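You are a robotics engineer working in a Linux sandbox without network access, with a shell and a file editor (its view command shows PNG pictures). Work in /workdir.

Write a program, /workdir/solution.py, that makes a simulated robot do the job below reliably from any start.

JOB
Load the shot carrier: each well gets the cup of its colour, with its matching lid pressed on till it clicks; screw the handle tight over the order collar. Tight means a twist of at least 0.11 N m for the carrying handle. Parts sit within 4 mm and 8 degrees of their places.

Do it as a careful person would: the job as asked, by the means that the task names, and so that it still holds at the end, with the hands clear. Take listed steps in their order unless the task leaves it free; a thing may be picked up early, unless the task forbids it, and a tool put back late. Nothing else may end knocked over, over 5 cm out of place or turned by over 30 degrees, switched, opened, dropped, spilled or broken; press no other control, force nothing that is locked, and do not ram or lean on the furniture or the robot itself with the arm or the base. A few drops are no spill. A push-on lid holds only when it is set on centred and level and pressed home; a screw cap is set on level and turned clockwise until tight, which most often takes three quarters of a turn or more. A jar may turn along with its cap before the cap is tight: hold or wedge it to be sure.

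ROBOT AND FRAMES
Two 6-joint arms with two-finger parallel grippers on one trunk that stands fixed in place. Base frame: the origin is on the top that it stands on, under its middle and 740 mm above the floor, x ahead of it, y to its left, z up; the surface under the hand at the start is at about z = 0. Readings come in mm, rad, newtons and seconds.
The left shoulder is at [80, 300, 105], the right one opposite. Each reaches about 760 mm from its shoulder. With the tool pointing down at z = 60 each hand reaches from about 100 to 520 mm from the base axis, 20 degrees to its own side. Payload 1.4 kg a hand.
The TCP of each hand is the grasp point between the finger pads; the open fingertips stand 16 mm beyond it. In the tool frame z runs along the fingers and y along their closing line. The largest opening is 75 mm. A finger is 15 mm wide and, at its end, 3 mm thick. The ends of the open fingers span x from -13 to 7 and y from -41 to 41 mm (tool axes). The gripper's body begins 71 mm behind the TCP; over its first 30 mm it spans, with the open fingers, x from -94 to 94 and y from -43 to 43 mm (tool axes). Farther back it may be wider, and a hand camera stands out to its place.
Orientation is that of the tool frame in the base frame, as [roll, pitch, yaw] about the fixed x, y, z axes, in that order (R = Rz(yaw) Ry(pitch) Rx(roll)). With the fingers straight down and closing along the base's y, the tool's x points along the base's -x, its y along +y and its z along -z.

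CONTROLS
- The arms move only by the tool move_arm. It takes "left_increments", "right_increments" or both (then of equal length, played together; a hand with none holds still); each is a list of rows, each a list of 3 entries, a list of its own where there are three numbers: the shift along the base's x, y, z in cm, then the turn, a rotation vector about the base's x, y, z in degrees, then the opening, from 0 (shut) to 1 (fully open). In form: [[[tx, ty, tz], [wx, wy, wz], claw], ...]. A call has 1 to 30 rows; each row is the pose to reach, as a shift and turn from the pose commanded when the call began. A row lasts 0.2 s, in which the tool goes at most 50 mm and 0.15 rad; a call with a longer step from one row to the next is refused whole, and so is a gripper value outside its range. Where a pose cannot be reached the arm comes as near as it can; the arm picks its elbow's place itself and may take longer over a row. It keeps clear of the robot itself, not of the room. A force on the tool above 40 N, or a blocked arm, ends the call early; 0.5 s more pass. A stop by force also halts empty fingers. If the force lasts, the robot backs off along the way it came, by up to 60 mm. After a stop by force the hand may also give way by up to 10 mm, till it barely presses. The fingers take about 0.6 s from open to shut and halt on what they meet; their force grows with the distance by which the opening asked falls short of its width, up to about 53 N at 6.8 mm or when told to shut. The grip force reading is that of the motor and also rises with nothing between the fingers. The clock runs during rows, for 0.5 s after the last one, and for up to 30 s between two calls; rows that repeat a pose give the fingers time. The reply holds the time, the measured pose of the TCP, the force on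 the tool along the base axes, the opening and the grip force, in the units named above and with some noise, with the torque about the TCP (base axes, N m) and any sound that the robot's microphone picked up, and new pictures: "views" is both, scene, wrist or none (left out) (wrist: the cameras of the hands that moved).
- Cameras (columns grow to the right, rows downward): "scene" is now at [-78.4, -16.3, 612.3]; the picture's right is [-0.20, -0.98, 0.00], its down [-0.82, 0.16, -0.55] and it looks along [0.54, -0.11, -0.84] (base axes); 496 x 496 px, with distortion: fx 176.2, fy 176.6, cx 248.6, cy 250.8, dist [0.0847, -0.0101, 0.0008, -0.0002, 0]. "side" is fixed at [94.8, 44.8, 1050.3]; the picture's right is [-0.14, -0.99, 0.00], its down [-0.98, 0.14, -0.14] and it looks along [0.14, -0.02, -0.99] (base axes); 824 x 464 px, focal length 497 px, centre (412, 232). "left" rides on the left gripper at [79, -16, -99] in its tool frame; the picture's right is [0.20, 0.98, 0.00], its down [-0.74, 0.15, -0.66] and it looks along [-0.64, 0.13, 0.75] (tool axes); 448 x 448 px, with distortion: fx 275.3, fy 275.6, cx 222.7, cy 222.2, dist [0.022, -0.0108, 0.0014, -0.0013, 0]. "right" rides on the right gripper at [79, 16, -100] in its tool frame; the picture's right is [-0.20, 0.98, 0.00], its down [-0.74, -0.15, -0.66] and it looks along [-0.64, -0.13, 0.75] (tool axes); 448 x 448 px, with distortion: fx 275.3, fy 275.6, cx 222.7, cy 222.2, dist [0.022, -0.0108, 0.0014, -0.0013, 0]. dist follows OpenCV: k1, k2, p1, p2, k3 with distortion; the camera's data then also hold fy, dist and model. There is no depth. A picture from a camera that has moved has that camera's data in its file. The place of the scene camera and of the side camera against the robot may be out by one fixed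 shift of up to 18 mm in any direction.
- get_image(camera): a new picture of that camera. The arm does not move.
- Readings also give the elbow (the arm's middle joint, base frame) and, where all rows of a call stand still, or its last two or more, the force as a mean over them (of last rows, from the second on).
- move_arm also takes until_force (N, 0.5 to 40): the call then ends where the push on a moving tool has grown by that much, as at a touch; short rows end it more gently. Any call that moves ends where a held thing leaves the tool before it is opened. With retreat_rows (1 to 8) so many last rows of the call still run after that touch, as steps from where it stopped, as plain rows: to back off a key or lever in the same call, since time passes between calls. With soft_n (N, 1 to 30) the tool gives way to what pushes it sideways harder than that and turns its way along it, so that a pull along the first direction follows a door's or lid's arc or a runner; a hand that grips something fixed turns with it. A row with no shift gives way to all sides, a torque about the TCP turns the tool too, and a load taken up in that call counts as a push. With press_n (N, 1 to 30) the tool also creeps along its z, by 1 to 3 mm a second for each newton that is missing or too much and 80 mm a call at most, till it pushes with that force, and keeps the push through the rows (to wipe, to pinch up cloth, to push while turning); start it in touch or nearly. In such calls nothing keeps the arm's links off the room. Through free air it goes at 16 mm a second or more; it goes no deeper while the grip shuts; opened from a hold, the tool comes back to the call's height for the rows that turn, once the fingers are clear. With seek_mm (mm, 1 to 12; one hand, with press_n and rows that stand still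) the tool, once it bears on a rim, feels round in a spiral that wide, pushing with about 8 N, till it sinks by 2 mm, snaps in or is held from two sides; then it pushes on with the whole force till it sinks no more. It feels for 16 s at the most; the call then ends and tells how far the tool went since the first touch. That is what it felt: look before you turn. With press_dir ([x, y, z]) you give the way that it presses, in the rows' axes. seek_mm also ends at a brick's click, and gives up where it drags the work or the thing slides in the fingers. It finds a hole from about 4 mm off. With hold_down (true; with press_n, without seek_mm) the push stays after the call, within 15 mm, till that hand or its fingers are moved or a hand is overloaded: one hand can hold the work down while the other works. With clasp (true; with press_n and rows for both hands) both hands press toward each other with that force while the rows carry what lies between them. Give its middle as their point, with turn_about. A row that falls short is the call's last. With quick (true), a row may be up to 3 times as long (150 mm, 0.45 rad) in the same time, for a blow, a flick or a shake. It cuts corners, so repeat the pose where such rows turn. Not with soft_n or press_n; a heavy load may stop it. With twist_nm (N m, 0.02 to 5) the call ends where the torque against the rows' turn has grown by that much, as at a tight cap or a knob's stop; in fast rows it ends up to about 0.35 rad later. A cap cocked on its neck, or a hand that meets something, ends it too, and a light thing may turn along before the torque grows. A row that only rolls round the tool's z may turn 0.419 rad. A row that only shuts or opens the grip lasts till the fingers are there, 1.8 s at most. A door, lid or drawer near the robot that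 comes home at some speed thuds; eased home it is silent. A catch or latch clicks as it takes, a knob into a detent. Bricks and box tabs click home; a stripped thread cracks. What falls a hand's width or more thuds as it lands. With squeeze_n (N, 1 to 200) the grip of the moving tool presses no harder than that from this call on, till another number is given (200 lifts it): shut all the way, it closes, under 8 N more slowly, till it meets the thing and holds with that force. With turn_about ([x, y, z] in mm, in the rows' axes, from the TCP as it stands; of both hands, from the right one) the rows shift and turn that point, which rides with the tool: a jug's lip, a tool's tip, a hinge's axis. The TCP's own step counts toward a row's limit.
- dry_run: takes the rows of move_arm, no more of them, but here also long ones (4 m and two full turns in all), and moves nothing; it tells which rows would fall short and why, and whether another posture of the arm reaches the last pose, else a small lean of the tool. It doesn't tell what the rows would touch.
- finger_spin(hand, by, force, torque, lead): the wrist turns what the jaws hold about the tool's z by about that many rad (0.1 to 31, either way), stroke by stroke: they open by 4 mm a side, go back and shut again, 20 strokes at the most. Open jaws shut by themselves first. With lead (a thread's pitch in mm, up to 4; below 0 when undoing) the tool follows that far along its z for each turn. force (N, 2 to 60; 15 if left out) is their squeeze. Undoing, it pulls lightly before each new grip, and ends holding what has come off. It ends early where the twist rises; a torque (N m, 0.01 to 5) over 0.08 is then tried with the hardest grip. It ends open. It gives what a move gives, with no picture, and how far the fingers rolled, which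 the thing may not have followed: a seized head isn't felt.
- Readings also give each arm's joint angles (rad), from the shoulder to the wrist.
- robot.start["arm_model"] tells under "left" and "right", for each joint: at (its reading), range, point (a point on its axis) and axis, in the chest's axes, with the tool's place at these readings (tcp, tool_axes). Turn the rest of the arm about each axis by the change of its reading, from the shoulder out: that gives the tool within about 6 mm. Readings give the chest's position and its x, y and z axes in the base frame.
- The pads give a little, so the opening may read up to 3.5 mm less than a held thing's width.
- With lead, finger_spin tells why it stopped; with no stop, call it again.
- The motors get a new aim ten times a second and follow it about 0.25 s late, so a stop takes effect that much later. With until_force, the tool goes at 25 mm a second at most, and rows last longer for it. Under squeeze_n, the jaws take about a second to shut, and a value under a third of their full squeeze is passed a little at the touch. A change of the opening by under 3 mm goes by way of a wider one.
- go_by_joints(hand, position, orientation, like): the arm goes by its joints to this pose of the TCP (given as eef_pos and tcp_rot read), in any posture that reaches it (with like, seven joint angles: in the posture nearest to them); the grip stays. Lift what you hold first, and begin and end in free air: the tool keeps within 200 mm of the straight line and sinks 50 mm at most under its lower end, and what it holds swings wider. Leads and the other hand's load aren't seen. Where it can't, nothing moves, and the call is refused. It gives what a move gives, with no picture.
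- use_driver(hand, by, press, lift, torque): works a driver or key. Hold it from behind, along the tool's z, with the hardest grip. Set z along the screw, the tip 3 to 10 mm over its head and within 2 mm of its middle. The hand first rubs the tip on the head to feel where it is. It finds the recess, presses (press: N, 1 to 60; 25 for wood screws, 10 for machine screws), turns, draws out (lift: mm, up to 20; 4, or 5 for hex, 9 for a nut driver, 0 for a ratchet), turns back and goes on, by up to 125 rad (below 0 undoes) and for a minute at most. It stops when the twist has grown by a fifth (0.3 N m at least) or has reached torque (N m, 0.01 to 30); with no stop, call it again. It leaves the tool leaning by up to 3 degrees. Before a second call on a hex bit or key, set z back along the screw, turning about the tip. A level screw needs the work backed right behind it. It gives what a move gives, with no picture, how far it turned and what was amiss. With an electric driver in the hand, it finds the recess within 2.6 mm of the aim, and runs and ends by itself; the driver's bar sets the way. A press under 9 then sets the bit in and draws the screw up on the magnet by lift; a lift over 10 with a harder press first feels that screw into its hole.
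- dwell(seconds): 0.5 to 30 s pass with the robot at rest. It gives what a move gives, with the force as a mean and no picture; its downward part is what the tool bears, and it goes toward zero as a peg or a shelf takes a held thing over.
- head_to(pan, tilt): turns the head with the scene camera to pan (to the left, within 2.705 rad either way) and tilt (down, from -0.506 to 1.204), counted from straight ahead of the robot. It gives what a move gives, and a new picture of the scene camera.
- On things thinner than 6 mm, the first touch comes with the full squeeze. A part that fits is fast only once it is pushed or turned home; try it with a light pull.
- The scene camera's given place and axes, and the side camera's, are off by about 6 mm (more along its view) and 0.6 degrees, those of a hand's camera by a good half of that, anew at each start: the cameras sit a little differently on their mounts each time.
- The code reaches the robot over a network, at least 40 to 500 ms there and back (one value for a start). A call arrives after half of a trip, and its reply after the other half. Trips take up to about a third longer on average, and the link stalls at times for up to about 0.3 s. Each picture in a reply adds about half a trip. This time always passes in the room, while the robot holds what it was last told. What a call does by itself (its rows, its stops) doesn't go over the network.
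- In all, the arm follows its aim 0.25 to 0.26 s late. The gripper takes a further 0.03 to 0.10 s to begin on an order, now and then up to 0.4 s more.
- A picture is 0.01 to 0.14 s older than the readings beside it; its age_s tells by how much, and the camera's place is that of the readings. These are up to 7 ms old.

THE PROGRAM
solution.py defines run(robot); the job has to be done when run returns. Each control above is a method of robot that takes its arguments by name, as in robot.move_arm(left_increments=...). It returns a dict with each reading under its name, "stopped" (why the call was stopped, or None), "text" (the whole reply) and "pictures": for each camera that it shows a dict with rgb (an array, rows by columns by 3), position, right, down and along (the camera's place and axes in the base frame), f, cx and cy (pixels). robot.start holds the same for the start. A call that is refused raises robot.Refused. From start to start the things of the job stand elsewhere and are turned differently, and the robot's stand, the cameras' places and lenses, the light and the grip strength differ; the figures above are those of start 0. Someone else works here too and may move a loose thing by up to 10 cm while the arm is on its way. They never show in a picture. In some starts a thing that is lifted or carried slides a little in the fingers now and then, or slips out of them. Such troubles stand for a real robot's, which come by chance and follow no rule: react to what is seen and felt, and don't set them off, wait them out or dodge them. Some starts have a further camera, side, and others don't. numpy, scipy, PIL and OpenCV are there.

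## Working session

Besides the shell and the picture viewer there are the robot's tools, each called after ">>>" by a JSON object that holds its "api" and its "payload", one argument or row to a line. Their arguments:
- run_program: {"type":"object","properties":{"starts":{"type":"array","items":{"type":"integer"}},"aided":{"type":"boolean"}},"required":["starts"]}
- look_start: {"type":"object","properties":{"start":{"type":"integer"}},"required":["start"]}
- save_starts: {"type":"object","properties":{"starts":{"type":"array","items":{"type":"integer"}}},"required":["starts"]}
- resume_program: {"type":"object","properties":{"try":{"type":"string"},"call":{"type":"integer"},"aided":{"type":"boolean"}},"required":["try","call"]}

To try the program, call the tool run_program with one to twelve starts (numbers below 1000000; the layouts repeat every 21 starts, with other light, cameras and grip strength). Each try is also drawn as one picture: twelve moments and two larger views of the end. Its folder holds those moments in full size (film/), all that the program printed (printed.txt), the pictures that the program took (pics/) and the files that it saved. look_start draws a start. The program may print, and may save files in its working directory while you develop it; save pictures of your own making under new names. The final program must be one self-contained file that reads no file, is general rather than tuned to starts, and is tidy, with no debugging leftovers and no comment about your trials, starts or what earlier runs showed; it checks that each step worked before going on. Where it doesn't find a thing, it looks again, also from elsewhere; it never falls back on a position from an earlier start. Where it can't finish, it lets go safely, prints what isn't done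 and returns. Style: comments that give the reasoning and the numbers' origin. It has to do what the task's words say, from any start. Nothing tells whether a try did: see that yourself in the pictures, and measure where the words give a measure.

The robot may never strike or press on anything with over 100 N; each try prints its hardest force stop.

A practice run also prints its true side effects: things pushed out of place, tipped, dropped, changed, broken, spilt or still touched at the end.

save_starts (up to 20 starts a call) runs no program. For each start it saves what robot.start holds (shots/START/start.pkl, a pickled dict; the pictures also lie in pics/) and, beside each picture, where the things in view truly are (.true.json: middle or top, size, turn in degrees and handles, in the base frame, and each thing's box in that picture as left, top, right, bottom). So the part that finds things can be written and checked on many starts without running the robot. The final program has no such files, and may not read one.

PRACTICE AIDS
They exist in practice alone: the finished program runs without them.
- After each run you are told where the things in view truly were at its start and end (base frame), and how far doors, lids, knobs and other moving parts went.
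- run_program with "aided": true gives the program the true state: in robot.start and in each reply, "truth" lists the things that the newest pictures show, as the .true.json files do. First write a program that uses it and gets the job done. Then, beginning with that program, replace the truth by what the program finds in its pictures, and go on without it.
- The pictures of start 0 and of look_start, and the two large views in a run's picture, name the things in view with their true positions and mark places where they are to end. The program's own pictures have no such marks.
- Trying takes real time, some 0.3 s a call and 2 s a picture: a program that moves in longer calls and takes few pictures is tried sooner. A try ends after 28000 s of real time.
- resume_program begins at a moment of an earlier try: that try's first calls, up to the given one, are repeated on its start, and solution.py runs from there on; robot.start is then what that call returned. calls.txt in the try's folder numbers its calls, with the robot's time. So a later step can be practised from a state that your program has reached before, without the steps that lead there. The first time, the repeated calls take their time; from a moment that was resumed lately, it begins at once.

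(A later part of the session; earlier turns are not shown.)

```bash
cd /workdir; cat src/i_hands.py src/i_reach.py
```

```text
# ---------------------------------------------------------------------------- picking and placing

# How each kind is held: the height on its axis that comes to (x, z) of the tool frame, and the squeeze.
# A cup hangs by its rim with the fingertips still above the well's ring; the collar is taken by its upper half.
Hold = namedtuple("Hold", "height x z squeeze")
HOLDS = {"cup": Hold(51, -6, -8, 18), "lid": Hold(6, -0.5, 10, 30), "collar": Hold(14, -1, 8, 25),
         "handle": Hold(96, -3, 2, 50)}
Stance = namedtuple("Stance", "cost yaw opening")
Plan = namedtuple("Plan", "cost arm tilt take put")
OVER_CUPS = CUP_HEIGHT + 10  # fingertips at this height pass over all that stands on the table but the handle
OVER_LOAD = DECK + LID_SEAT + LID_HEIGHT + 10  # and a part's foot at this one, over all on the carrier


def hold_pose(thing, foot, yaw, tilt):
    """The tool's pose that holds a thing standing at foot, with the fingertips at least 1.5 mm above that."""
    hold, axes = HOLDS[thing.kind], tool_axes(yaw, tilt)
    pose = Pose(foot + hold.height * UP - axes @ [hold.x, 0, hold.z], axes)
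    return pose.raised(max(0, foot[2] + 1.5 - tip_height(pose)))


def tip_height(pose):
    return pose(FINGER[:3])[:, 2].min()


def hover_height(thing, pose):
    """How far above a holding pose the hand stops to look."""
    return max(OVER_CUPS, thing.place[2] + thing.height + 10) - tip_height(pose)


def least_share(thing):
    """How much of its outline a thing shows at least; the handle's chrome shaft mirrors the table behind it."""
    return 0.3 if thing.kind == "handle" else 0.45


def longest_run(stances):
    """The most stances that follow each other without a gap in yaw."""
    gaps = np.nonzero(np.diff([s.yaw for s in stances]) > 11 * DEG)[0] + 1
    return max((stances[a:b] for a, b in zip([0, *gaps], [*gaps, len(stances)])), key=len)


class Hands(Survey):
    """Takes things and sets them down."""

    target = None  # the thing that a hand last went for

    def stances(self, arm, thing, foot, tilt, openings, lift, widest=120, least_margin=0.03):
        """Each way to hold a thing at foot, and `lift` above it, turned up to `widest` degrees from the arm."""
        gap = self.obstacles(arm, [thing], later=True)
        found = []
        for turn in range(-widest, widest + 1, 10):
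            yaw = self.bearing(arm, foot) + turn * DEG
            pose = hold_pose(thing, foot, yaw, tilt)
            joints = arm.joints_for(pose)
            margin = min(joint_margin(joints), joint_margin(arm.joints_for(pose.raised(lift))))
            for opening in openings if margin > least_margin else ():
                clear = gap(arm_balls(arm, joints, opening))
                if clear > 1:
                    cost = (turn / 45) ** 2 + 60 / min(clear, 20) + 0.3 / min(margin, 0.15)
                    found.append(Stance(cost + 0.3 * (openings[0] - opening), yaw, opening))
        return found

    def choose(self, thing, goal, screwing=False):
        """The best arm and stances to take a thing and to set its foot down at goal, or None."""
        openings = [min(WIDE, 2 * thing.radius + spare) for spare in (24, 11)]
        plans = []
        for arm, tilt in itertools.product(self.arms.values(), np.arange(0, 56, 5) * DEG):
            hover = hover_height(thing, hold_pose(thing, thing.place, 0, tilt))
            take = min(self.stances(arm, thing, thing.place, tilt, openings, hover), default=None)
            if take is None:
                continue
            if screwing:  # from the anticlockwise end of as long a stroke as there is room for
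                run = longest_run(self.stances(arm, thing, goal, tilt, openings[:1], OVER_LOAD - goal[2], 60, 0.07))
                put = run[-1]._replace(cost=100 / len(run)) if len(run) > 3 else None
            else:
                lift = OVER_LOAD - goal[2] if goal[2] else hover
                put = min(self.stances(arm, thing, goal, tilt, [2 * thing.radius + 5], lift), default=None)
            if put:  # at about 15 degrees the camera sees the held thing and its place best
                plans.append(Plan(take.cost + put.cost + (tilt / DEG - 15) ** 2 / 80, arm, tilt, take, put))
        return min(plans, key=lambda plan: plan.cost, default=None)

    def locate(self, view, thing, span):
        """Update a thing's place from a view, which must show it within about `span` of where it was."""
        def fit_from(start):
            return fit_outline(view, thing.solids, guess, (span, span, 3), 0, start=start)

        guess = Pose(thing.place)
        places = thing.place * [1, 1, 0] + grid(*[np.arange(-span, span + 1, 3)] * 2, [0])
        fit = best_fit(map(fit_from, (guess, Pose(best_place([view], part_probes(thing), places, (3, 3, 0))[0]))))
        # A cup's rim has two edges, and a fit may lock onto the wrong one: try nearer, farther, higher and lower.
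        sight = unit(fit.pose(thing.height * UP) - view.pose.p)
        fit = best_fit([fit] + [fit_from(fit.pose.shifted(far * sight + up * UP)) for far, up in grid([-5, 5], [-1.5, 1.5])])
        log("locate", thing.name, fit.share, fit.count, (fit.pose.p - thing.place).round(1), fit.pose.p.round(1), true_miss(self, thing.name, fit.pose.p))  # DEV
        keep("locate", view=view, solids=thing.solids, pose=fit.pose, name=thing.name, guess=guess, span=span)  # DEV
        if fit.share < least_share(thing):
            raise Failed(f"the {thing.name} is not where it was")
        thing.place = fit.pose.p
        return fit.share  # DEV

    def grasp(self, thing, plan, wary=True):
        """Go down round a thing in three stages, looking after each, and shut the fingers on it."""
        def goal():
            return hold_pose(thing, thing.place, plan.take.yaw, plan.tilt)

        arm, self.target = plan.arm, thing
        self.park(self.other(arm))
        self.travel(arm, goal().raised(hover_height(thing, goal())))
        view = self.hand_view(arm)
        self.locate(view, thing, 15)
        for stray in self.strays(view, thing) if wary else ():
            log("stray", stray.name)  # DEV
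            self.seek(stray)
            raise Failed(f"the {stray.name} was in the way")
        arm.opening = plan.take.opening
        for height in (thing.place[2] + thing.height + 4 - tip_height(goal()), 0):
            arm.settle(goal().raised(height))
            self.locate(arm.look(), thing, 3)
        log("grasp miss", (goal().p - arm.pose.p).round(2))  # DEV
        if norm(goal().p - arm.pose.p) > 1.5:
            arm.settle(goal())
        self.shut(arm, thing, plan.take.yaw)

    def shut(self, arm, thing, yaw):
        arm.grasp = arm.grip = arm.pose.inverse() * Pose(thing.place, rot_z(yaw))
        arm.grasp.p[1] = 0  # the fingers draw it to their middle
        arm.set_opening(0, squeeze_n=HOLDS[thing.kind].squeeze)
        arm.held, thing.seat = thing, None
        log("gripped", arm.width, arm.reply[arm.hand + "_grip_force"])  # DEV
        if not arm.is_holding():
            raise Failed(f"the fingers shut to {arm.width:.0f} mm on the {thing.name}")

    def pick(self, thing, plan, wary=True):
        arm = plan.arm
        self.grasp(thing, plan, wary)
        arm.glide(arm.aim().raised(hover_height(thing, arm.pose) - 3), step=8)
        self.measure_grip(arm, arm.look())

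    def measure_grip(self, arm, view):
        """See how the held thing sits between the fingers, and mask it in the view."""
        def fit_from(start, shift_sd, swing_sd):
            return fit_outline(in_tool, thing.solids, arm.grasp, (shift_sd, 0.5, shift_sd), np.array([1, swing_sd, 1]) * DEG,
                               pivot=HOLDS[thing.kind].height * UP, start=start)

        thing, in_tool = arm.held, view.unmasked()
        if not arm.is_holding():
            raise Failed(f"the {thing.name} slipped out of the fingers")
        for other in self.things.values():
            if other.kind == "cup" and thing.kind == "lid" and other.colour == thing.colour:  # their edges look alike
                hide_solids(in_tool, [Solid("plain", other.radius, 0, other.height)], Pose(other.place))
            elif other.seat is not None and (other.place - arm.pose.p)[:2] @ unit((view.pose.p - arm.pose.p)[:2]) > 25:
                hide_solids(in_tool, other.solids, Pose(other.place))
        in_tool.pose = arm.mount
        fit = fit_from(arm.grip, 2, 0.3 if thing.kind == "lid" else 3)
        if fit.share < 0.68:  # it may have slid or swung between the pads
            slid = best_fit(fit_from(Pose([x, 0, z], rot_y(swing * DEG)) * arm.grip, 6, 9)
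                            for x, z, swing in grid([-4, 4], [0, 6], [-10, 0, 10]))
            if slid.share > fit.share + 0.15:
                log("slid", fit.share, slid.share)  # DEV
                fit, arm.grasp = slid, slid.pose
        log("grip", thing.name, arm.width, fit.share, fit.count, (fit.pose.p - arm.grip.p).round(1), (rotvec(fit.pose.R @ arm.grip.R.T) / DEG).round(1), true_miss(self, thing.name, arm.pose(fit.pose.p)))  # DEV
        keep("grip", view=in_tool, solids=thing.solids, pose=fit.pose, name=thing.name, guess=arm.grip)  # DEV
        if fit.share > least_share(thing) + 0.05:
            arm.grip = fit.pose
        hide_solids(view, thing.solids, arm.pose * arm.grip)

    def lower(self, arm, goal, height):
        """Shake the held thing down toward `height` above goal; returns how high it stays."""
        arm.glide(goal.raised(height), step=1.5, shake=0.7, calm=5)
        log("lowered to", height, (rot_z(-yaw_and_tilt(goal.R)[0]) @ (arm.pose(arm.grip.p) - goal(arm.grip.p))).round(1), arm.reply[arm.hand + "_force"], true_miss(self, arm.held.name, goal(arm.grip.p)))  # DEV
        return arm.pose.p[2] - goal.p[2]

    def let_go(self, arm):
        """Open just enough to clear the thing, and rise until the fingertips are above it."""
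        thing = arm.held
        thing.place = arm.pose(arm.grip.p)
        arm.set_opening(2 * thing.radius + 6)
        arm.held = None
        arm.glide(arm.aim().raised(thing.place[2] + thing.height + 12 - tip_height(arm.pose)), step=3, shake=0.5)
        log("let go", thing.name, true_miss(self, thing.name, thing.place))  # DEV

    def free_spots(self, thing):
        """Places with room for the fingers, nearest first; between the arms and the things there is surely table."""
        known = [arm_base(hand) for hand in SIDE] + [self.carrier.p] + [t.place for t in self.things.values()]
        table = cv2.convexHull(np.float32(known)[:, :2].copy())
        spots = np.array([s for s in grid(np.arange(150, 600, 30), np.arange(-420, 421, 30), [0])
                          if cv2.pointPolygonTest(table, tuple(s[:2]), False) > 0])
        room = [norm((spots - t.place)[:, :2]) - t.radius for t in self.things.values() if t is not thing]
        room += [norm(spots - self.carrier.p) - 79, -self.leaflet.inverse()(spots)[:, 0]]
        spots = spots[np.min(room, axis=0) > thing.radius + 25]
        return spots[np.argsort(norm(spots - thing.place))]

    def set_down(self, arm, spot, yaw):
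        thing = arm.held
        goal = Pose(spot, rot_z(yaw)) * arm.grip.inverse()
        self.travel(arm, goal.raised(25))
        arm.settle(goal.raised(12))
        for depth in (4, 9, 14):  # until the table holds it up
            if self.lower(arm, goal, -depth) > 2.5 - depth:
                break
        self.let_go(arm)
        thing.place[2] = 0

    def rearrange(self, moved, wanted, limit):
        """Set a thing down elsewhere, so that the plan which `wanted` makes costs less than limit; False if no place will do."""
        home, choices = moved.place, []
        spots = self.free_spots(moved)
        for spot in spots[::len(spots) // 14 + 1]:
            first = self.choose(moved, spot)
            moved.place = spot
            second = first and first.take.cost < 20 and wanted()
            moved.place = home
            if second and second.cost < limit:
                choices.append((first.cost / 2 + second.cost + norm(spot - home) / 200, first, spot))
        if choices:
            _, plan, spot = min(choices, key=lambda choice: choice[0])
            log("relay", moved.name, spot, plan.arm.hand, plan.tilt / DEG)  # DEV
            self.pick(moved, plan)
            self.set_down(plan.arm, spot, plan.put.yaw)
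            self.rise(plan.arm)
        return bool(choices)

    def free_hand(self, arm):
        """After a mishap: put back on the table what the hand still holds, and lift it clear."""
        thing = arm.held
        if arm.is_holding() and thing.turned:
            self.let_go(arm)
        elif arm.is_holding():
            tilt = yaw_and_tilt(arm.grip.R.T)[1]
            for spot in self.free_spots(thing):
                stance = min(self.stances(arm, thing, spot, tilt, [2 * thing.radius + 6], 45, least_margin=0.08), default=None)
                if stance:
                    self.set_down(arm, spot, stance.yaw)
                    break
            else:
                raise Failed(f"there is no room to put the {thing.name} down")
        elif thing:  # a move ends where the thing leaves the fingers
            thing.place = arm.pose(arm.grip.p) * [1, 1, 0]
        arm.held = None
        self.rise(arm)

    def withdraw(self, arm):
        try:
            self.free_hand(arm)
            self.park(arm)
        except (Failed, self.robot.Refused) as error:
            print(f"The {arm.hand} hand is not clear: {error}.")


# ---------------------------------------------------------------------------- things at the edge of reach

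class Reaching(Hands):
    """Brings nearer what is too far away to be taken from above."""

    def nearest_arm(self, thing):
        return min(self.arms.values(), key=lambda arm: norm(thing.place - arm.base))

    def distance(self, thing):
        return norm((thing.place - self.nearest_arm(thing).base)[:2])

    def pinch_pose(self, arm, thing):
        """The pose that gets the fingertips farthest round the top of a thing, and how far short of its middle they end."""
        gap, yaw = self.obstacles(arm, [thing], later=True), self.bearing(arm, thing.place)
        spare = [0, 0, 3 - thing.place[2], 0]  # the camera's ball is a little larger than the camera
        for short, tilt in grid(np.arange(-5, 45, 2), np.arange(35, 75) * DEG):  # leaning till the camera nears the table
            axes = tool_axes(yaw, tilt)
            pose = Pose(thing.place + 0.85 * (thing.height - 3) * UP - short * heading(yaw) - axes @ FINGER[0], axes)
            joints = arm.joints_for(pose)
            if joint_margin(joints) > 0.006 and gap(arm_balls(arm, joints, WIDE) + spare) > 0:
                log("pinch", short, tilt / DEG, joints)  # DEV
                return pose, short
        raise Failed(f"no arm reaches the {thing.name}")

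    def pinch_and_draw(self, arm, thing, pose):
        """Pinch a thing with the arm stretched out, and carry it up to 13 cm back, just off the table."""
        yaw = yaw_and_tilt(pose.R)[0]
        arm.settle(pose.shifted(8 * UP - 35 * heading(yaw)))
        arm.settle(pose)
        keep("pinch", view=arm.look(), solids=thing.solids, pose=Pose(thing.place), name=thing.name)  # DEV
        log("pinch miss", (pose.p - arm.pose.p).round(1), arm.reply[arm.hand + "_force"])  # DEV
        self.shut(arm, thing, yaw)
        gap = self.obstacles(arm)
        way = list(itertools.takewhile(lambda p: gap(arm_balls(arm, arm.reach(p), WIDE, (thing, arm.grip))) > 0,
                                       [pose.shifted(7 * UP - back * heading(yaw)) for back in range(2, 133, 10)]))
        if not way:
            raise Failed(f"there is no room to draw the {thing.name} nearer")
        arm.glide(way[0], step=2, shake=0.5)
        arm.glide(way[-1], step=6, shake=0.4)
        self.lower(arm, way[-1], -11)
        self.let_go(arm)

    def slide_aside(self, arm, thing):
        """Slide a thing 8 cm toward the other arm and a little inward, with the edge of the shut fingers.

        Rolled onto its side, the hand has its camera out of the table's way and reaches 3 cm farther.
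        """
        def behind(place):
            for hook in np.arange(20, -9, -1) * DEG:
                axes = tool_axes(self.bearing(arm, place) + side * hook, 71 * DEG) @ rot_z(side * 90 * DEG)
                pose = Pose(place + 21 * UP - axes @ [4 + thing.radius, 0, 5], axes)  # so low that a cup cannot tip
                if joint_margin(arm.joints_for(pose)) > 0.006:
                    return pose
            raise Failed(f"no arm reaches the {thing.name}")

        def way_down(pose):
            """From a level hand in free air to just beside the thing."""
            yaw = self.bearing(arm, pose.p)
            beside = pose.shifted(rot_z(yaw) @ [-3, -18 * side, 0])
            above = beside.shifted(140 * UP - 90 * heading(yaw))
            level = Pose(above.p, tool_axes(yaw, 62 * DEG))
            return [a.toward(b, share) for a, b in ((level, above), (above, beside)) for share in np.linspace(0, 1, 14)]

        side, place, pushes = -SIDE[arm.hand], thing.place, []
        for _ in range(21):
            pushes.append(behind(place))
            place = place + 4 * pushes[-1].R[:, 0]
        down, up = way_down(pushes[0]), way_down(pushes[-1])[::-1]
        pushes = [down[-1].toward(pushes[0], share) for share in (0.25, 0.5, 0.75)] + pushes
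        gap = self.obstacles(arm, [thing])
        if min(gap(arm_balls(arm, arm.reach(pose), 0)) for pose in down + pushes + up) < 0 or any(
                norm(t.place - place) < t.radius + thing.radius for t in self.things.values() if t is not thing):
            raise Failed(f"there is no room to slide the {thing.name} nearer")
        self.travel(arm, down[0])
        arm.set_opening(0)
        arm.follow(map(arm.reach, down[:-1]))
        arm.settle(down[-2])
        arm.settle(down[-1])
        keep("pinch", view=arm.look(), solids=thing.solids, pose=Pose(thing.place), name=thing.name)  # DEV
        log("beside", (down[-1].p - arm.pose.p).round(1), arm.reply[arm.hand + "_force"], place)  # DEV
        arm.follow(map(arm.reach, pushes))
        thing.place = place
        keep("pinch", view=arm.look(), solids=thing.solids, pose=Pose(thing.place), name=thing.name)  # DEV
        log("slid aside", (pushes[-1].p - arm.pose.p).round(1), true_miss(self, thing.name, place))  # DEV
        arm.follow(map(arm.reach, up))

    def bring_nearer(self, thing):
        arm, self.target = self.nearest_arm(thing), thing
        self.park(self.other(arm))
        view = self.look_at(arm, thing.place)
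        if view is None:
            raise Failed(f"no arm gets near the {thing.name}")
        self.locate(view, thing, 15)
        pose, _ = self.pinch_pose(arm, thing)
        closer = Pose(pose.p + 55 * UP - 70 * heading(self.bearing(arm, pose.p)), pose.R @ rot_y(10 * DEG))
        self.travel(arm, closer)
        arm.settle(closer)
        self.locate(arm.look(), thing, 3)
        pose, short = self.pinch_pose(arm, thing)
        if short < thing.radius / 3:  # farther off, a round thing would be squeezed out forward
            self.pinch_and_draw(arm, thing, pose)
        else:
            self.slide_aside(arm, thing)
        thing.place[2] = 0
        self.rise(arm)
```

```bash
cd /workdir; cat src/j_job.py src/z_run.py; cat dev/rec.py; cat dev/o dev/s dev/ed.py
```

```text
# ---------------------------------------------------------------------------- the job

PITCH, THREAD = 1.25, 4.0  # M8; the handle first rests on the thread this far above the collar
# How far above its seat each kind meets its counterpart, and how well it has to be centred there.
ENTRY = {"collar": (STUD_TOP - DECK, 0.6), "cup": (WELL_TOP - DECK, 1.0), "lid": (CUP_HEIGHT - LID_SEAT, 0.7),
         "handle": (STUD_TOP - DECK - COLLAR_HEIGHT - THREAD, 0.6)}


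class Job(Reaching):
    def measure_carrier(self, view):
        """The carrier's pose in a view, if it shows well enough; the room's map follows it."""
        solids = self.loaded_solids()
        fit = fit_outline(view, solids, self.carrier, (4, 4, 2), np.array([0.4, 0.4, 3]) * DEG)
        if fit.share < 0.6:
            tops = {t.colour: t.seat[2] + t.solids[0].top for kind in ("cup", "lid")
                    for t in self.things.values() if t.kind == kind and t.seat is not None}
            rough = find_carrier(view, self.wells, self.carrier.p, tops)[0]
            moved = fit_outline(view, solids, rough, (10, 10, 2), np.array([0.4, 0.4, 8]) * DEG, (9, 6, 4, 2.5, 2))
            log("carrier search", fit.share, moved.share)  # DEV
            fit = moved if moved.share > fit.share + 0.1 else fit
        log("carrier", fit.share, fit.count, (fit.pose.p - self.carrier.p).round(1), (rotvec(fit.pose.R @ self.carrier.R.T) / DEG).round(1))  # DEV
        keep("carrier", view=view, solids=solids, pose=fit.pose, name="carrier")  # DEV
        if fit.share < 0.45 or fit.count < 40:
            return None
        self.carrier = Pose(fit.pose.p * [1, 1, 0], turn_between(fit.pose.R[:, 2], UP) @ fit.pose.R)
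        for thing in self.things.values():
            if thing.seat is not None:
                thing.place = self.carrier(thing.seat)
        return fit.pose

    def shows_seated(self, view, thing):
        """Whether a view shows the thing in its seat, to within the 4 mm that the job allows."""
        seat, others = thing.seat, [s._replace(stuff="plain") for s in self.loaded_solids(thing)]
        carrier = self.measure_carrier(view) or self.carrier
        fit = fit_outline(view, moved_solids(thing.solids, seat) + others, carrier, 1, 0, (4, 2.5, 2))
        # One picture hardly tells the distance, so only the miss across the line of sight counts.
        miss = norm(np.cross(fit.pose.p - carrier.p, unit(carrier(seat + thing.height * UP) - view.pose.p)))
        log("seated?", thing.name, fit.share, fit.count, miss, true_miss(self, thing.name, carrier(seat)))  # DEV
        keep("seated", view=view, solids=moved_solids(thing.solids, seat) + others, pose=fit.pose, name=thing.name)  # DEV
        return fit.share > 0.45 and miss < 4

    def line_up(self, arm, seat, yaw):
        """Bring the held thing upright to just above a seat; returns the tool's pose that seats it."""
        entry, tolerance = ENTRY[arm.held.kind]
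        goal = Pose(self.carrier(seat), rot_z(yaw)) * arm.grip.inverse()
        for _ in range(6):
            far = norm((goal.p - arm.pose.p)[:2]) > 12
            if far:
                self.travel(arm, goal.raised(OVER_LOAD - seat[2] - 3))
            else:
                arm.settle(goal.raised(entry + 5))
            view = arm.look()
            self.measure_grip(arm, view)
            carrier = self.measure_carrier(view)
            if carrier is None:
                raise Failed("the carrier is not where it was")
            goal = Pose(carrier(seat), rot_z(yaw)) * arm.grip.inverse()
            miss = goal(arm.grip.p) - arm.pose(arm.grip.p)
            log("line up", miss.round(1))  # DEV
            if not far and norm(miss[:2]) < tolerance:
                break
        return goal

    def insert(self, arm, seat, yaw):
        """Lower the held thing into a seat; where it stays high it bears on a rim, and is lifted and aimed anew."""
        entry = ENTRY[arm.held.kind][0]
        for nudge in (0, 0, 1.5, -1.5):  # along the line of sight, where the camera is least sure
            goal = self.line_up(arm, seat, yaw).shifted(nudge * heading(yaw))
            if (entry < 12 or self.lower(arm, goal, entry - 9) < entry - 4) and self.lower(arm, goal, -3) < 4.5:
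                return goal
            arm.glide(goal.raised(entry + 5), step=3, shake=0.7)
        raise Failed(f"the {arm.held.name} does not go into its seat")

    def press(self, arm, goal, clicks):
        """Push the held lid down until it clicks; the soft arm gives about 4 N for each step."""
        for depth in range(9, 70, 6):
            if arm.clicks > clicks or arm.reply[arm.hand + "_force"][2] > 28:
                break
            self.lower(arm, goal, -depth)
        arm.glide(goal, step=6, calm=5)
        if arm.clicks == clicks:
            raise Failed(f"the {arm.held.name} did not click")

    def screw(self, arm, seat):
        """Turn the held handle clockwise about the stud, stroke by stroke, until it is tight.

        The loaded carrier turns along on the table from about 0.15 N m, too near the 0.11 that is asked for.
        So near the end the hand aims 14 mm too deep: that presses with 6 N, under which it holds to 0.4 N m.
        """
        def pose(yaw, push=0):
            proud = max(0, THREAD - handle.turned / TURN * PITCH)
            return Pose(self.carrier(seat) + (proud - push) * UP, rot_z(yaw)) * arm.grip.inverse()

        def carrier_turn():
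            view, before = arm.look(rows=3), self.carrier
            hide_solids(view, handle.solids, arm.pose * arm.grip)
            self.measure_carrier(view)
            return rotvec(before.R @ self.carrier.R.T)[2]

        handle, twists, dragged, resisted = arm.held, [0.0], 0.0, False
        yaw, tilt = yaw_and_tilt(arm.aim().R)
        run = longest_run(self.stances(arm, handle, self.carrier(seat), tilt, [50], 6, 70, 0.07))
        if len(run) < 3:
            raise Failed("there is no room to turn the handle")
        while handle.turned < 2 * THREAD / PITCH * TURN:
            carrier_turn()
            while yaw > run[0].yaw + 3 * DEG:
                ending = resisted or handle.turned > (THREAD / PITCH - 0.35) * TURN
                step, push = min(yaw - run[0].yaw, (7 if ending else 24) * DEG), 14 if ending else 4
                arm.send([arm.reach(pose(y, push)) for y in np.linspace(yaw, yaw - step, int(step / (5 * DEG)) + 2)])
                yaw -= step
                handle.turned += step
                dragged = 0.6 * dragged + carrier_turn()  # fading, so that slow wobble does not add up
                twists.append(arm.reply[arm.hand + "_wrist_torque"][2])
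                log("screw", round(handle.turned / DEG), "T", twists[-1], "drag", dragged / DEG, "lag", wrap(yaw_and_tilt(arm.pose.R)[0] - yaw) / DEG, arm.reply[arm.hand + "_force"], true_screw())  # DEV
                # Turning freely, the reading scatters by 0.06 N m about its median.
                if (twists[-1] - np.median(twists)) / 0.26 + dragged / (14 * DEG) > 1:
                    if ending:
                        arm.glide(pose(yaw_and_tilt(arm.pose.R)[0]), step=4)
                        return
                    resisted, dragged = True, 0.0
            arm.glide(pose(yaw), step=4)
            arm.set_opening(50)
            arm.follow([arm.reach(pose(y)) for y in np.linspace(yaw, run[-1].yaw, 22)])
            yaw = run[-1].yaw
            arm.settle(pose(yaw))
            arm.set_opening(0)
            if not arm.is_holding():
                raise Failed("the handle did not stay on the stud")
        raise Failed("the handle does not get tight")

    def plan_for(self, thing, goal):
        """A plan to take a thing to goal, after bringing it nearer or clearing its neighbours away if need be."""
        def wanted():
            return self.choose(thing, goal, screwing=thing.kind == "handle")

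        plan = wanted()
        for _ in range(3):
            if plan is None and self.distance(thing) > 610:
                self.bring_nearer(thing)
                plan = wanted()
        # A hand that leans much sees its place badly; a stance that costs 20 leaves the fingers some 4 mm of room.
        cramped = plan is None or plan.take.cost > 20
        if (cramped or plan.tilt > 42 * DEG) and not thing.turned:
            parts = sorted(filter(self.belongs, self.loose_things()), key=lambda t: norm(t.place - thing.place))
            if any(self.rearrange(t, wanted, plan.cost - 3 if plan else np.inf) for t in parts[:4 if cramped else 1]):
                plan = wanted()
        if plan is None:
            raise Failed(f"no arm can take the {thing.name} to the carrier")
        log("plan", thing.name, plan.cost, plan.arm.hand, plan.tilt / DEG, plan.take.yaw / DEG, plan.take.opening, plan.put.yaw / DEG)  # DEV
        return plan

    def mount(self, thing, seat, wary):
        """Take a thing to its seat, fasten it, let go and check that it is there."""
        rest = seat + THREAD * UP * (thing.kind == "handle")
        plan = self.plan_for(thing, self.carrier(rest))
        arm = plan.arm
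        if thing.turned:  # already on the thread, so it must not be lifted
            self.grasp(thing, plan._replace(take=plan.put), wary=False)
        else:
            self.pick(thing, plan, wary)
            clicks = arm.clicks
            goal = self.insert(arm, rest, plan.put.yaw)
            if thing.kind == "lid":
                self.press(arm, goal, clicks)
        if thing.kind == "handle":
            keep("screw", job=self, seat=seat, hand=arm.hand)  # DEV
            self.screw(arm, seat)
        thing.seat, thing.fastened = seat, True
        self.let_go(arm)
        arm.opening = WIDE
        if not self.shows_seated(arm.look(rows=2), thing):
            raise Failed(f"the {thing.name} does not show in its seat")

    def recover(self, thing, seat):
        """After a mishap: free the hands and find out whether the thing is in its seat or where else it is."""
        for arm in self.arms.values():
            self.free_hand(arm)
        if self.target is not thing and self.target in self.loose_things():
            self.seek(self.target)
        if norm((thing.place - self.carrier.p)[:2]) < 90:
            thing.seat = seat
            if any(self.shows_seated(view, thing) for view in self.close_views(self.carrier.p)):
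                return
        thing.seat = None
        self.seek(thing)
        thing.turned, thing.fastened = 0.0, False

    def seats(self):
        """Each part's seat in the leaflet's order; of one kind the near ones go first, which clears the way to the far ones."""
        seats = {"collar": DECK * UP}
        for kind, height in (("cup", 0), ("lid", LID_SEAT)):
            parts = sorted((self.things[f"{colour} {kind}"] for colour in self.wells), key=self.distance)
            seats.update({t.name: self.wells[t.colour] + height * UP for t in parts})
        return {**seats, "handle": (DECK + COLLAR_HEIGHT) * UP}

    def load(self, thing, seat):
        keep("load", job=self, name=thing.name, seat=seat)  # DEV
        for attempt in range(7):
            try:
                if attempt:
                    self.recover(thing, seat)
                if thing.seat is None or (thing.kind in ("lid", "handle") and not thing.fastened):
                    self.mount(thing, seat, wary=attempt < 3)
                return
            except (Failed, self.robot.Refused) as error:
                log("FAILED", error)  # DEV
                trouble = error
        raise Failed(trouble)


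def run(robot):
    robot = Rec(robot)  # DEV
    job = Job(robot)
    to_do = {"parts": None}
    try:
        job.look_round()
        to_do = job.seats()
        for name, seat in list(to_do.items()):
            job.load(job.things[name], seat)
            del to_do[name]
        print("The carrier is loaded and its handle is tight.")
        log("DONE")  # DEV
    except (Failed, robot.Refused) as error:
        print(f"Stopped: {error}.  Not loaded: {', '.join(to_do)}.")
        log("STOPPED", error)  # DEV
    for arm in job.arms.values():
        job.withdraw(arm)
import pickle, time as _time, types as _types, traceback as _tb, builtins as _b
np.set_printoptions(precision=2,suppress=True,linewidth=200)
_R=[None]
class Rec:
    """records every call (development only)"""
    def __init__(s,robot):
        s._r=robot; s.start=robot.start; s.Refused=robot.Refused; s.n=0; s.t=0; s.truth={}; _R[0]=s
        s._f=open('log.pkl','wb'); s._put(('start',{},robot.start,None)); s.tag=None
    def _put(s,x):
        r=dict(x[2])
        if x[0]!='start': r['pictures']={c:{k:(cv2.imencode('.jpg',v,[1,97])[1] if k=='rgb' else v) for k,v in p.items()} for c,p in (r.get('pictures') or {}).items()}
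        pickle.dump((x[0],x[1],r,x[3]),s._f); s._f.flush()
    def __getattr__(s,name):
        fn=getattr(s._r,name)
        def call(**kw):
            r=fn(**kw); s.n+=1; s.t=r.get('t',s.t); s._put((name,kw,r,s.tag))
            for t in r.get('truth') or []: s.truth[t['name']]=t
            odd={k:v for k,v in r.items() if v and not any(w in k for w in ('text','eef_pos','tcp_rot','_force','wrist_torque','grip_width','joint','elbow','chest','head pan','truth','pictures','mean force','stops so far')) and k!='t'}
            if odd: log('   !',name,odd)
            return r
        return call
_out=[None]
def log(*a):
    if _R[0] is None: return _b.print(*a) if __import__('os').environ.get('V') else None
    if _out[0] is None: _out[0]=open('out.txt','w')
    _out[0].write(f'[{_R[0].n} {_R[0].t:.0f}s] '+' '.join(f'{x:.2f}' if isinstance(x,(float,np.floating)) else str(x) for x in a)+'\n'); _out[0].flush()
def _plain(x):
    if isinstance(x,Pose): return ('Pose',x.p,x.R)
    if isinstance(x,View): return ('View',{k:(cv2.imencode('.png',(v*0.6).clip(0,255).round().astype(np.uint8))[1] if k=='rgb' else np.packbits(v>0.5) if k=='hidden' else _plain(v)) for k,v in vars(x).items() if k!='maps'})
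    if isinstance(x,(Arm,Thing,Room)): return ('Obj',type(x).__name__,{k:_plain(v) for k,v in vars(x).items() if k!='robot'})
    if isinstance(x,dict): return {k:_plain(v) for k,v in x.items()}
    if isinstance(x,Solid): return ('Solid',tuple(x))
    if isinstance(x,(list,tuple,set)): return [_plain(v) for v in x]
    return x
def keep(tag,**kw):
    if _R[0] is not None:
        with open('keep.pkl','ab') as f: pickle.dump((tag,_R[0].n,_plain(kw)),f)
def true_rel(name):
    T=_R[0].truth; w=name.split(); k=[n for n in T if all(x in n.split() for x in w)]
    if not k or 'shot carrier' not in T: return None
    t,c=T[k[0]],T['shot carrier']
    return dict(at=t['centre'][:2],z=t['foot_top_z'],tilt=t['tilt'],yaw=t['yaw'],carrier=c['centre'][:2]+[c['yaw']])
def true_miss(job,name,p):
    """true foot minus believed foot, both relative to the carrier; and true tilt"""
    t=_R[0] and true_rel(name)
    if not t: return ''
    c=Pose(t['carrier'][:2]+[0],rot_z(t['carrier'][2]*DEG)); a=np.arctan2(*(job.carrier.R@c.R.T)[1::-1,0]); a=wrap(12*a)/12
    q=job.carrier.p+rot_z(a)@(np.r_[t['at'],t['z'][0]]-c.p)
    return f"T{(q-p).round().astype(int)} t{t['tilt']:.0f}"
def true_screw():
    t=_R[0] and true_rel('handle')
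    return f"z{t['z'][0]} t{t['tilt']} y{t['yaw']} c{t['carrier']}" if t else ''
if 'run' in globals():
    _run=run
    def run(robot):
        try: _run(robot)
        except Exception as e: log(_tb.format_exc()); _b.print('CRASH',repr(e))
#!/bin/bash
# o run[:start] [grep -v pattern]
r=${1%%:*}; s=${1#*:}; [ "$s" = "$1" ] && s='*'
for f in /workdir/runs/$(printf %03d $r)_start$s/out.txt; do echo "== $f"; sed "s/'//g; s/\.0\b//g; s/, carrier: .*//; s/  */ /g; s/\[ /[/g" $f | grep -Ev "${2:-XXXX}"; done
#!/bin/bash
./o $1 | grep -E "==|seek|stray|FAILED|slid|search|moved|relay|DONE|STOPPED|Error|!|found.*T\[[^]]*[0-9]{2}" | grep -v "heard: snap}" | sed 's#/workdir/runs/##' | cut -c1-${3:-130} | head -${2:-90}
import glob
def sub(name,old,new,count=1):
    p=glob.glob(f'/workdir/src/{name}*.py')[0]; s=open(p).read()
    assert s.count(old)>=1,('missing',name,old)
    assert count!=1 or s.count(old)==1,('many',name,old)
    open(p,'w').write(s.replace(old,new))
def between(name,a,b,new):
    p=glob.glob(f'/workdir/src/{name}*.py')[0]; s=open(p).read()
    i=s.index(a); j=s.index(b,i+1) if b else len(s)
    open(p,'w').write(s[:i]+new+s[j:])
```

>>> {"api": "resume_program", "payload": {
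  "try": "019_start1",
  "call": 164,
  "aided": true
}}

```text
start 1: the program ran to its end; ended at 562 s after 77 calls; force stops 0; side effects: none; picture: runs/023_start1/film.png
truly, at the start (base frame, mm): shot carrier middle [415.0, -53.0, 25.0], turned -169.0 degrees; green shot cup middle [600.0, 57.0, 26.0], turned -107.0 degrees; yellow shot cup middle [767.0, 37.0, 26.0], turned -104.0 degrees; red shot cup middle [511.0, -194.0, 26.0], turned -122.0 degrees; order collar middle [309.0, -210.0, 10.0], turned 114.0 degrees; green shot lid middle [255.0, 5.0, 6.0], turned -146.0 degrees; yellow shot lid middle [276.0, 154.0, 6.0], turned -166.0 degrees; red shot lid middle [76.0, -123.0, 6.0], turned -44.0 degrees; carrying handle middle [87.0, -160.0, 52.0], turned 127.0 degrees; leaflet middle [444.0, -357.0, 133.0], turned -180.0 degrees; blue shot lid middle [170.0, -100.0, 6.0], turned 180.0 degrees; blue shot cup middle [730.0, -120.0, 26.0], turned 180.0 degrees
truly, at the end (base frame, mm): shot carrier middle [415.0, -53.0, 25.0], turned -169.0 degrees; green shot cup middle [367.0, -35.0, 42.0], turned -125.0 degrees; yellow shot cup middle [767.0, 37.0, 26.0], turned -104.0 degrees; red shot cup middle [451.0, -20.0, 42.0], turned -99.0 degrees; order collar middle [415.0, -52.0, 26.0], turned 169.0 degrees; green shot lid middle [255.0, 5.0, 6.0], turned -146.0 degrees; yellow shot lid middle [276.0, 154.0, 6.0], turned -166.0 degrees; red shot lid middle [76.0, -123.0, 6.0], turned -44.0 degrees; carrying handle middle [87.0, -160.0, 52.0], turned 127.0 degrees; blue shot lid middle [170.0, -100.0, 6.0], turned 180.0 degrees; blue shot cup middle [730.0, -120.0, 26.0], turned 180.0 degrees; leaflet middle [444.0,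 -357.0, 133.0], turned -180.0 degrees
```

```bash
cd /workdir/dev; ./o 23 | cut -c1-200 | head -80; cat t33.py; cat t30.py
```

```text
== /workdir/runs/023_start1/out.txt
[2 419s] locate yellow cup 0.95 21 [1.1 0.8 0.9] [772.4 56.4 0.9] T[-1 -7 -1] t0
[2 419s] pinch 29.00 66.00 [0.35 1.33 0.39 0.31 1.57 -0. ]
[4 425s] settle left [1.3 -2.6 1. ] [3. -2. 7. -19. 0. 2.]
[5 426s] locate yellow cup 0.71 75 [-1.4 -0.3 2.9] [771. 56.1 3.8] T[1 -6 -4] t0
[5 426s] pinch 29.00 66.00 [0.35 1.3 0.43 0.3 1.57 -0. ]
[5 426s] FAILED no arm reaches the yellow cup
[12 439s] seek yellow cup 0 3 [771. 56. 0.] 0.76 T[0 -7 0] t0
[14 442s] locate yellow cup 0.95 21 [0.8 0.1 0.7] [772.1 56.5 0.7] T[-1 -7 -1] t0
[14 442s] pinch 29.00 66.00 [0.35 1.32 0.41 0.3 1.57 -0. ]
[16 448s] settle left [1.4 1.5 2.7] [-2. 10. -31. 23. 2. -5.]
[17 449s] locate yellow cup 0.84 83 [-0.7 0. 2.5] [771.4 56.5 3.2] T[0 -7 -3] t0
[17 449s] pinch 29.00 66.00 [0.35 1.31 0.42 0.3 1.57 -0. ]
[17 449s] FAILED no arm reaches the yellow cup
[24 462s] seek yellow cup 0 3 [771. 57. 0.] 0.77 T[0 -7 0] t0
[26 464s] locate yellow cup 1.00 20 [1. -0.2 0.9] [772.3 56.7 0.9] T[-1 -7 -1] t0
[26 464s] pinch 29.00 66.00 [0.35 1.32 0.4 0.31 1.57 -0. ]
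[28 470s] settle left [-1. -1. -1.2] [1. -5. 13. -8. -2. 3.]
[29 471s] locate yellow cup 0.78 69 [-1.5 -0.7 2.4] [770.8 56. 3.3] T[1 -6 -3] t0
[29 471s] pinch 29.00 66.00 [0.35 1.3 0.43 0.29 1.57 -0. ]
[29 471s] FAILED no arm reaches the yellow cup
[36 484s] seek yellow cup 0 3 [772. 56. 0.] 0.76 T[-1 -7 0] t0
[38 486s] locate yellow cup 1.00 20 [-0.2 -0.1 0.7] [772. 56.3 0.7] T[0 -7 -1] t0
[38 486s] pinch 29.00 66.00 [0.35 1.32 0.41 0.3 1.57 -0. ]
[40 493s] settle left [-0.6 -0. -1.7] [1. -3. 12. -8. 2. 2.]
[41 494s] locate yellow cup 0.74 66 [-1.6 -0.6 2.9] [770.4 55.7 3.6] T[1 -6 -4] t0
[41 494s] pinch 29.00 66.00 [0.35 1.3 0.44 0.29 1.57 -0. ]
[41 494s] FAILED no arm reaches the yellow cup
[48 506s] seek yellow cup 0 3 [771. 56. 0.] 0.76 T[1 -7 0] t0
[50 509s] locate yellow cup 0.95 21 [1.6 -0.7 0.5] [772.5 55.7 0.5] T[-1 -6 -1] t0
[50 509s] pinch 31.00 66.00 [0.35 1.29 0.46 0.27 1.57 -0. ]
[52 515s] settle left [-0. 0.6 0.6] [-2. -1. -0. 2. -7. -2.]
[53 516s] locate yellow cup 0.78 68 [-2. 0.3 2.9] [770.5 56. 3.4] T[1 -6 -3] t0
[53 516s] pinch 29.00 66.00 [0.35 1.29 0.45 0.29 1.57 -0. ]
[53 516s] FAILED no arm reaches the yellow cup
[60 529s] seek yellow cup 0 3 [772. 57. 0.] 0.75 T[-1 -7 0] t0
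[62 532s] locate yellow cup 0.95 20 [-0.4 -0.3 1.2] [771.8 56.5 1.2] T[0 -7 -1] t0
[62 532s] pinch 29.00 66.00 [0.35 1.31 0.42 0.3 1.57 -0. ]
[64 538s] settle left [-0. -0.7 -2.2] [2. 2. 5. -6. 4. 1.]
[65 539s] locate yellow cup 0.70 62 [-0.7 0. 2.3] [771.1 56.6 3.4] T[0 -7 -3] t0
[65 539s] pinch 29.00 66.00 [0.35 1.3 0.43 0.3 1.57 -0. ]
[65 539s] FAILED no arm reaches the yellow cup
[72 552s] seek yellow cup 0 3 [772. 56. 0.] 0.78 T[0 -7 0] t0
[74 554s] locate yellow cup 0.95 21 [0.1 -0.2 0.8] [771.9 56.3 0.8] T[0 -7 -1] t0
[74 554s] pinch 29.00 66.00 [0.35 1.32 0.41 0.3 1.57 -0. ]
[76 560s] settle left [-0.1 -0. 5.1] [-1. -4. -9. 8. -5. -2.]
[77 561s] locate yellow cup 0.84 83 [-0.7 -0.3 2.4] [771.1 56. 3.2] T[0 -6 -3] t0
[77 561s] pinch 29.00 66.00 [0.35 1.31 0.42 0.3 1.57 -0. ]
[77 561s] FAILED no arm reaches the yellow cup
[77 561s] Traceback (most recent call last):
 File "solution.py", line 1822, in run
 try: _run(robot)
 ~~~~^^^^^^^
 File "solution.py", line 1819, in run
 job.load(job.things[S.name],S.seat); log(DONE)
 ~~~~~~~~^^^^^^^^^^^^^^^^^^^^^^^^^^^
 File "solution.py", line 1717, in load
 raise Failed(trouble)
<run_path>.Failed: no arm reaches the yellow cup

from lib import *
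ims=[]
for k in kept(sys.argv[1],['pinch'])[:3]:
    im=k.view.rgb.clip(0,255).astype(np.uint8)
    for x,y in k.view.project(k.pose(circle(25,51,60))): im[int(round(y)),int(round(x))]=(0,255,255)
    ims.append(lab(crop(im,224,160,150,520,True),k.n))
montage(ims,len(ims),'../out/m.png')
from mock import *
import lib
lib.log=lambda *a: print('   ',*a) if a[0] in('pinch','relay','plan') else None
Hands.locate=lambda *a:1; Hands.measure_grip=lambda *a:1; Hands.strays=lambda *a:[]; Arm.is_holding=lambda s: s.held is not None
for n,name,gone in ((9,'collar',[]),(11,'green lid',['red cup','green cup','yellow cup','collar','red lid','yellow lid']),(1,'yellow cup',['collar','red cup','green cup'])):
    job=world(n,Job); job.seats0=job.seats(); t=time.time()
    for g in gone: del job.things[g]
    try: job.plan_for(job.things[name],job.carrier(job.seats0[name]))
    except Failed as e: print(e)
    print(job.things[name].place,time.time()-t)
print([truth(n)['yellow shot cup']['centre'] for n in (1,22)])
```

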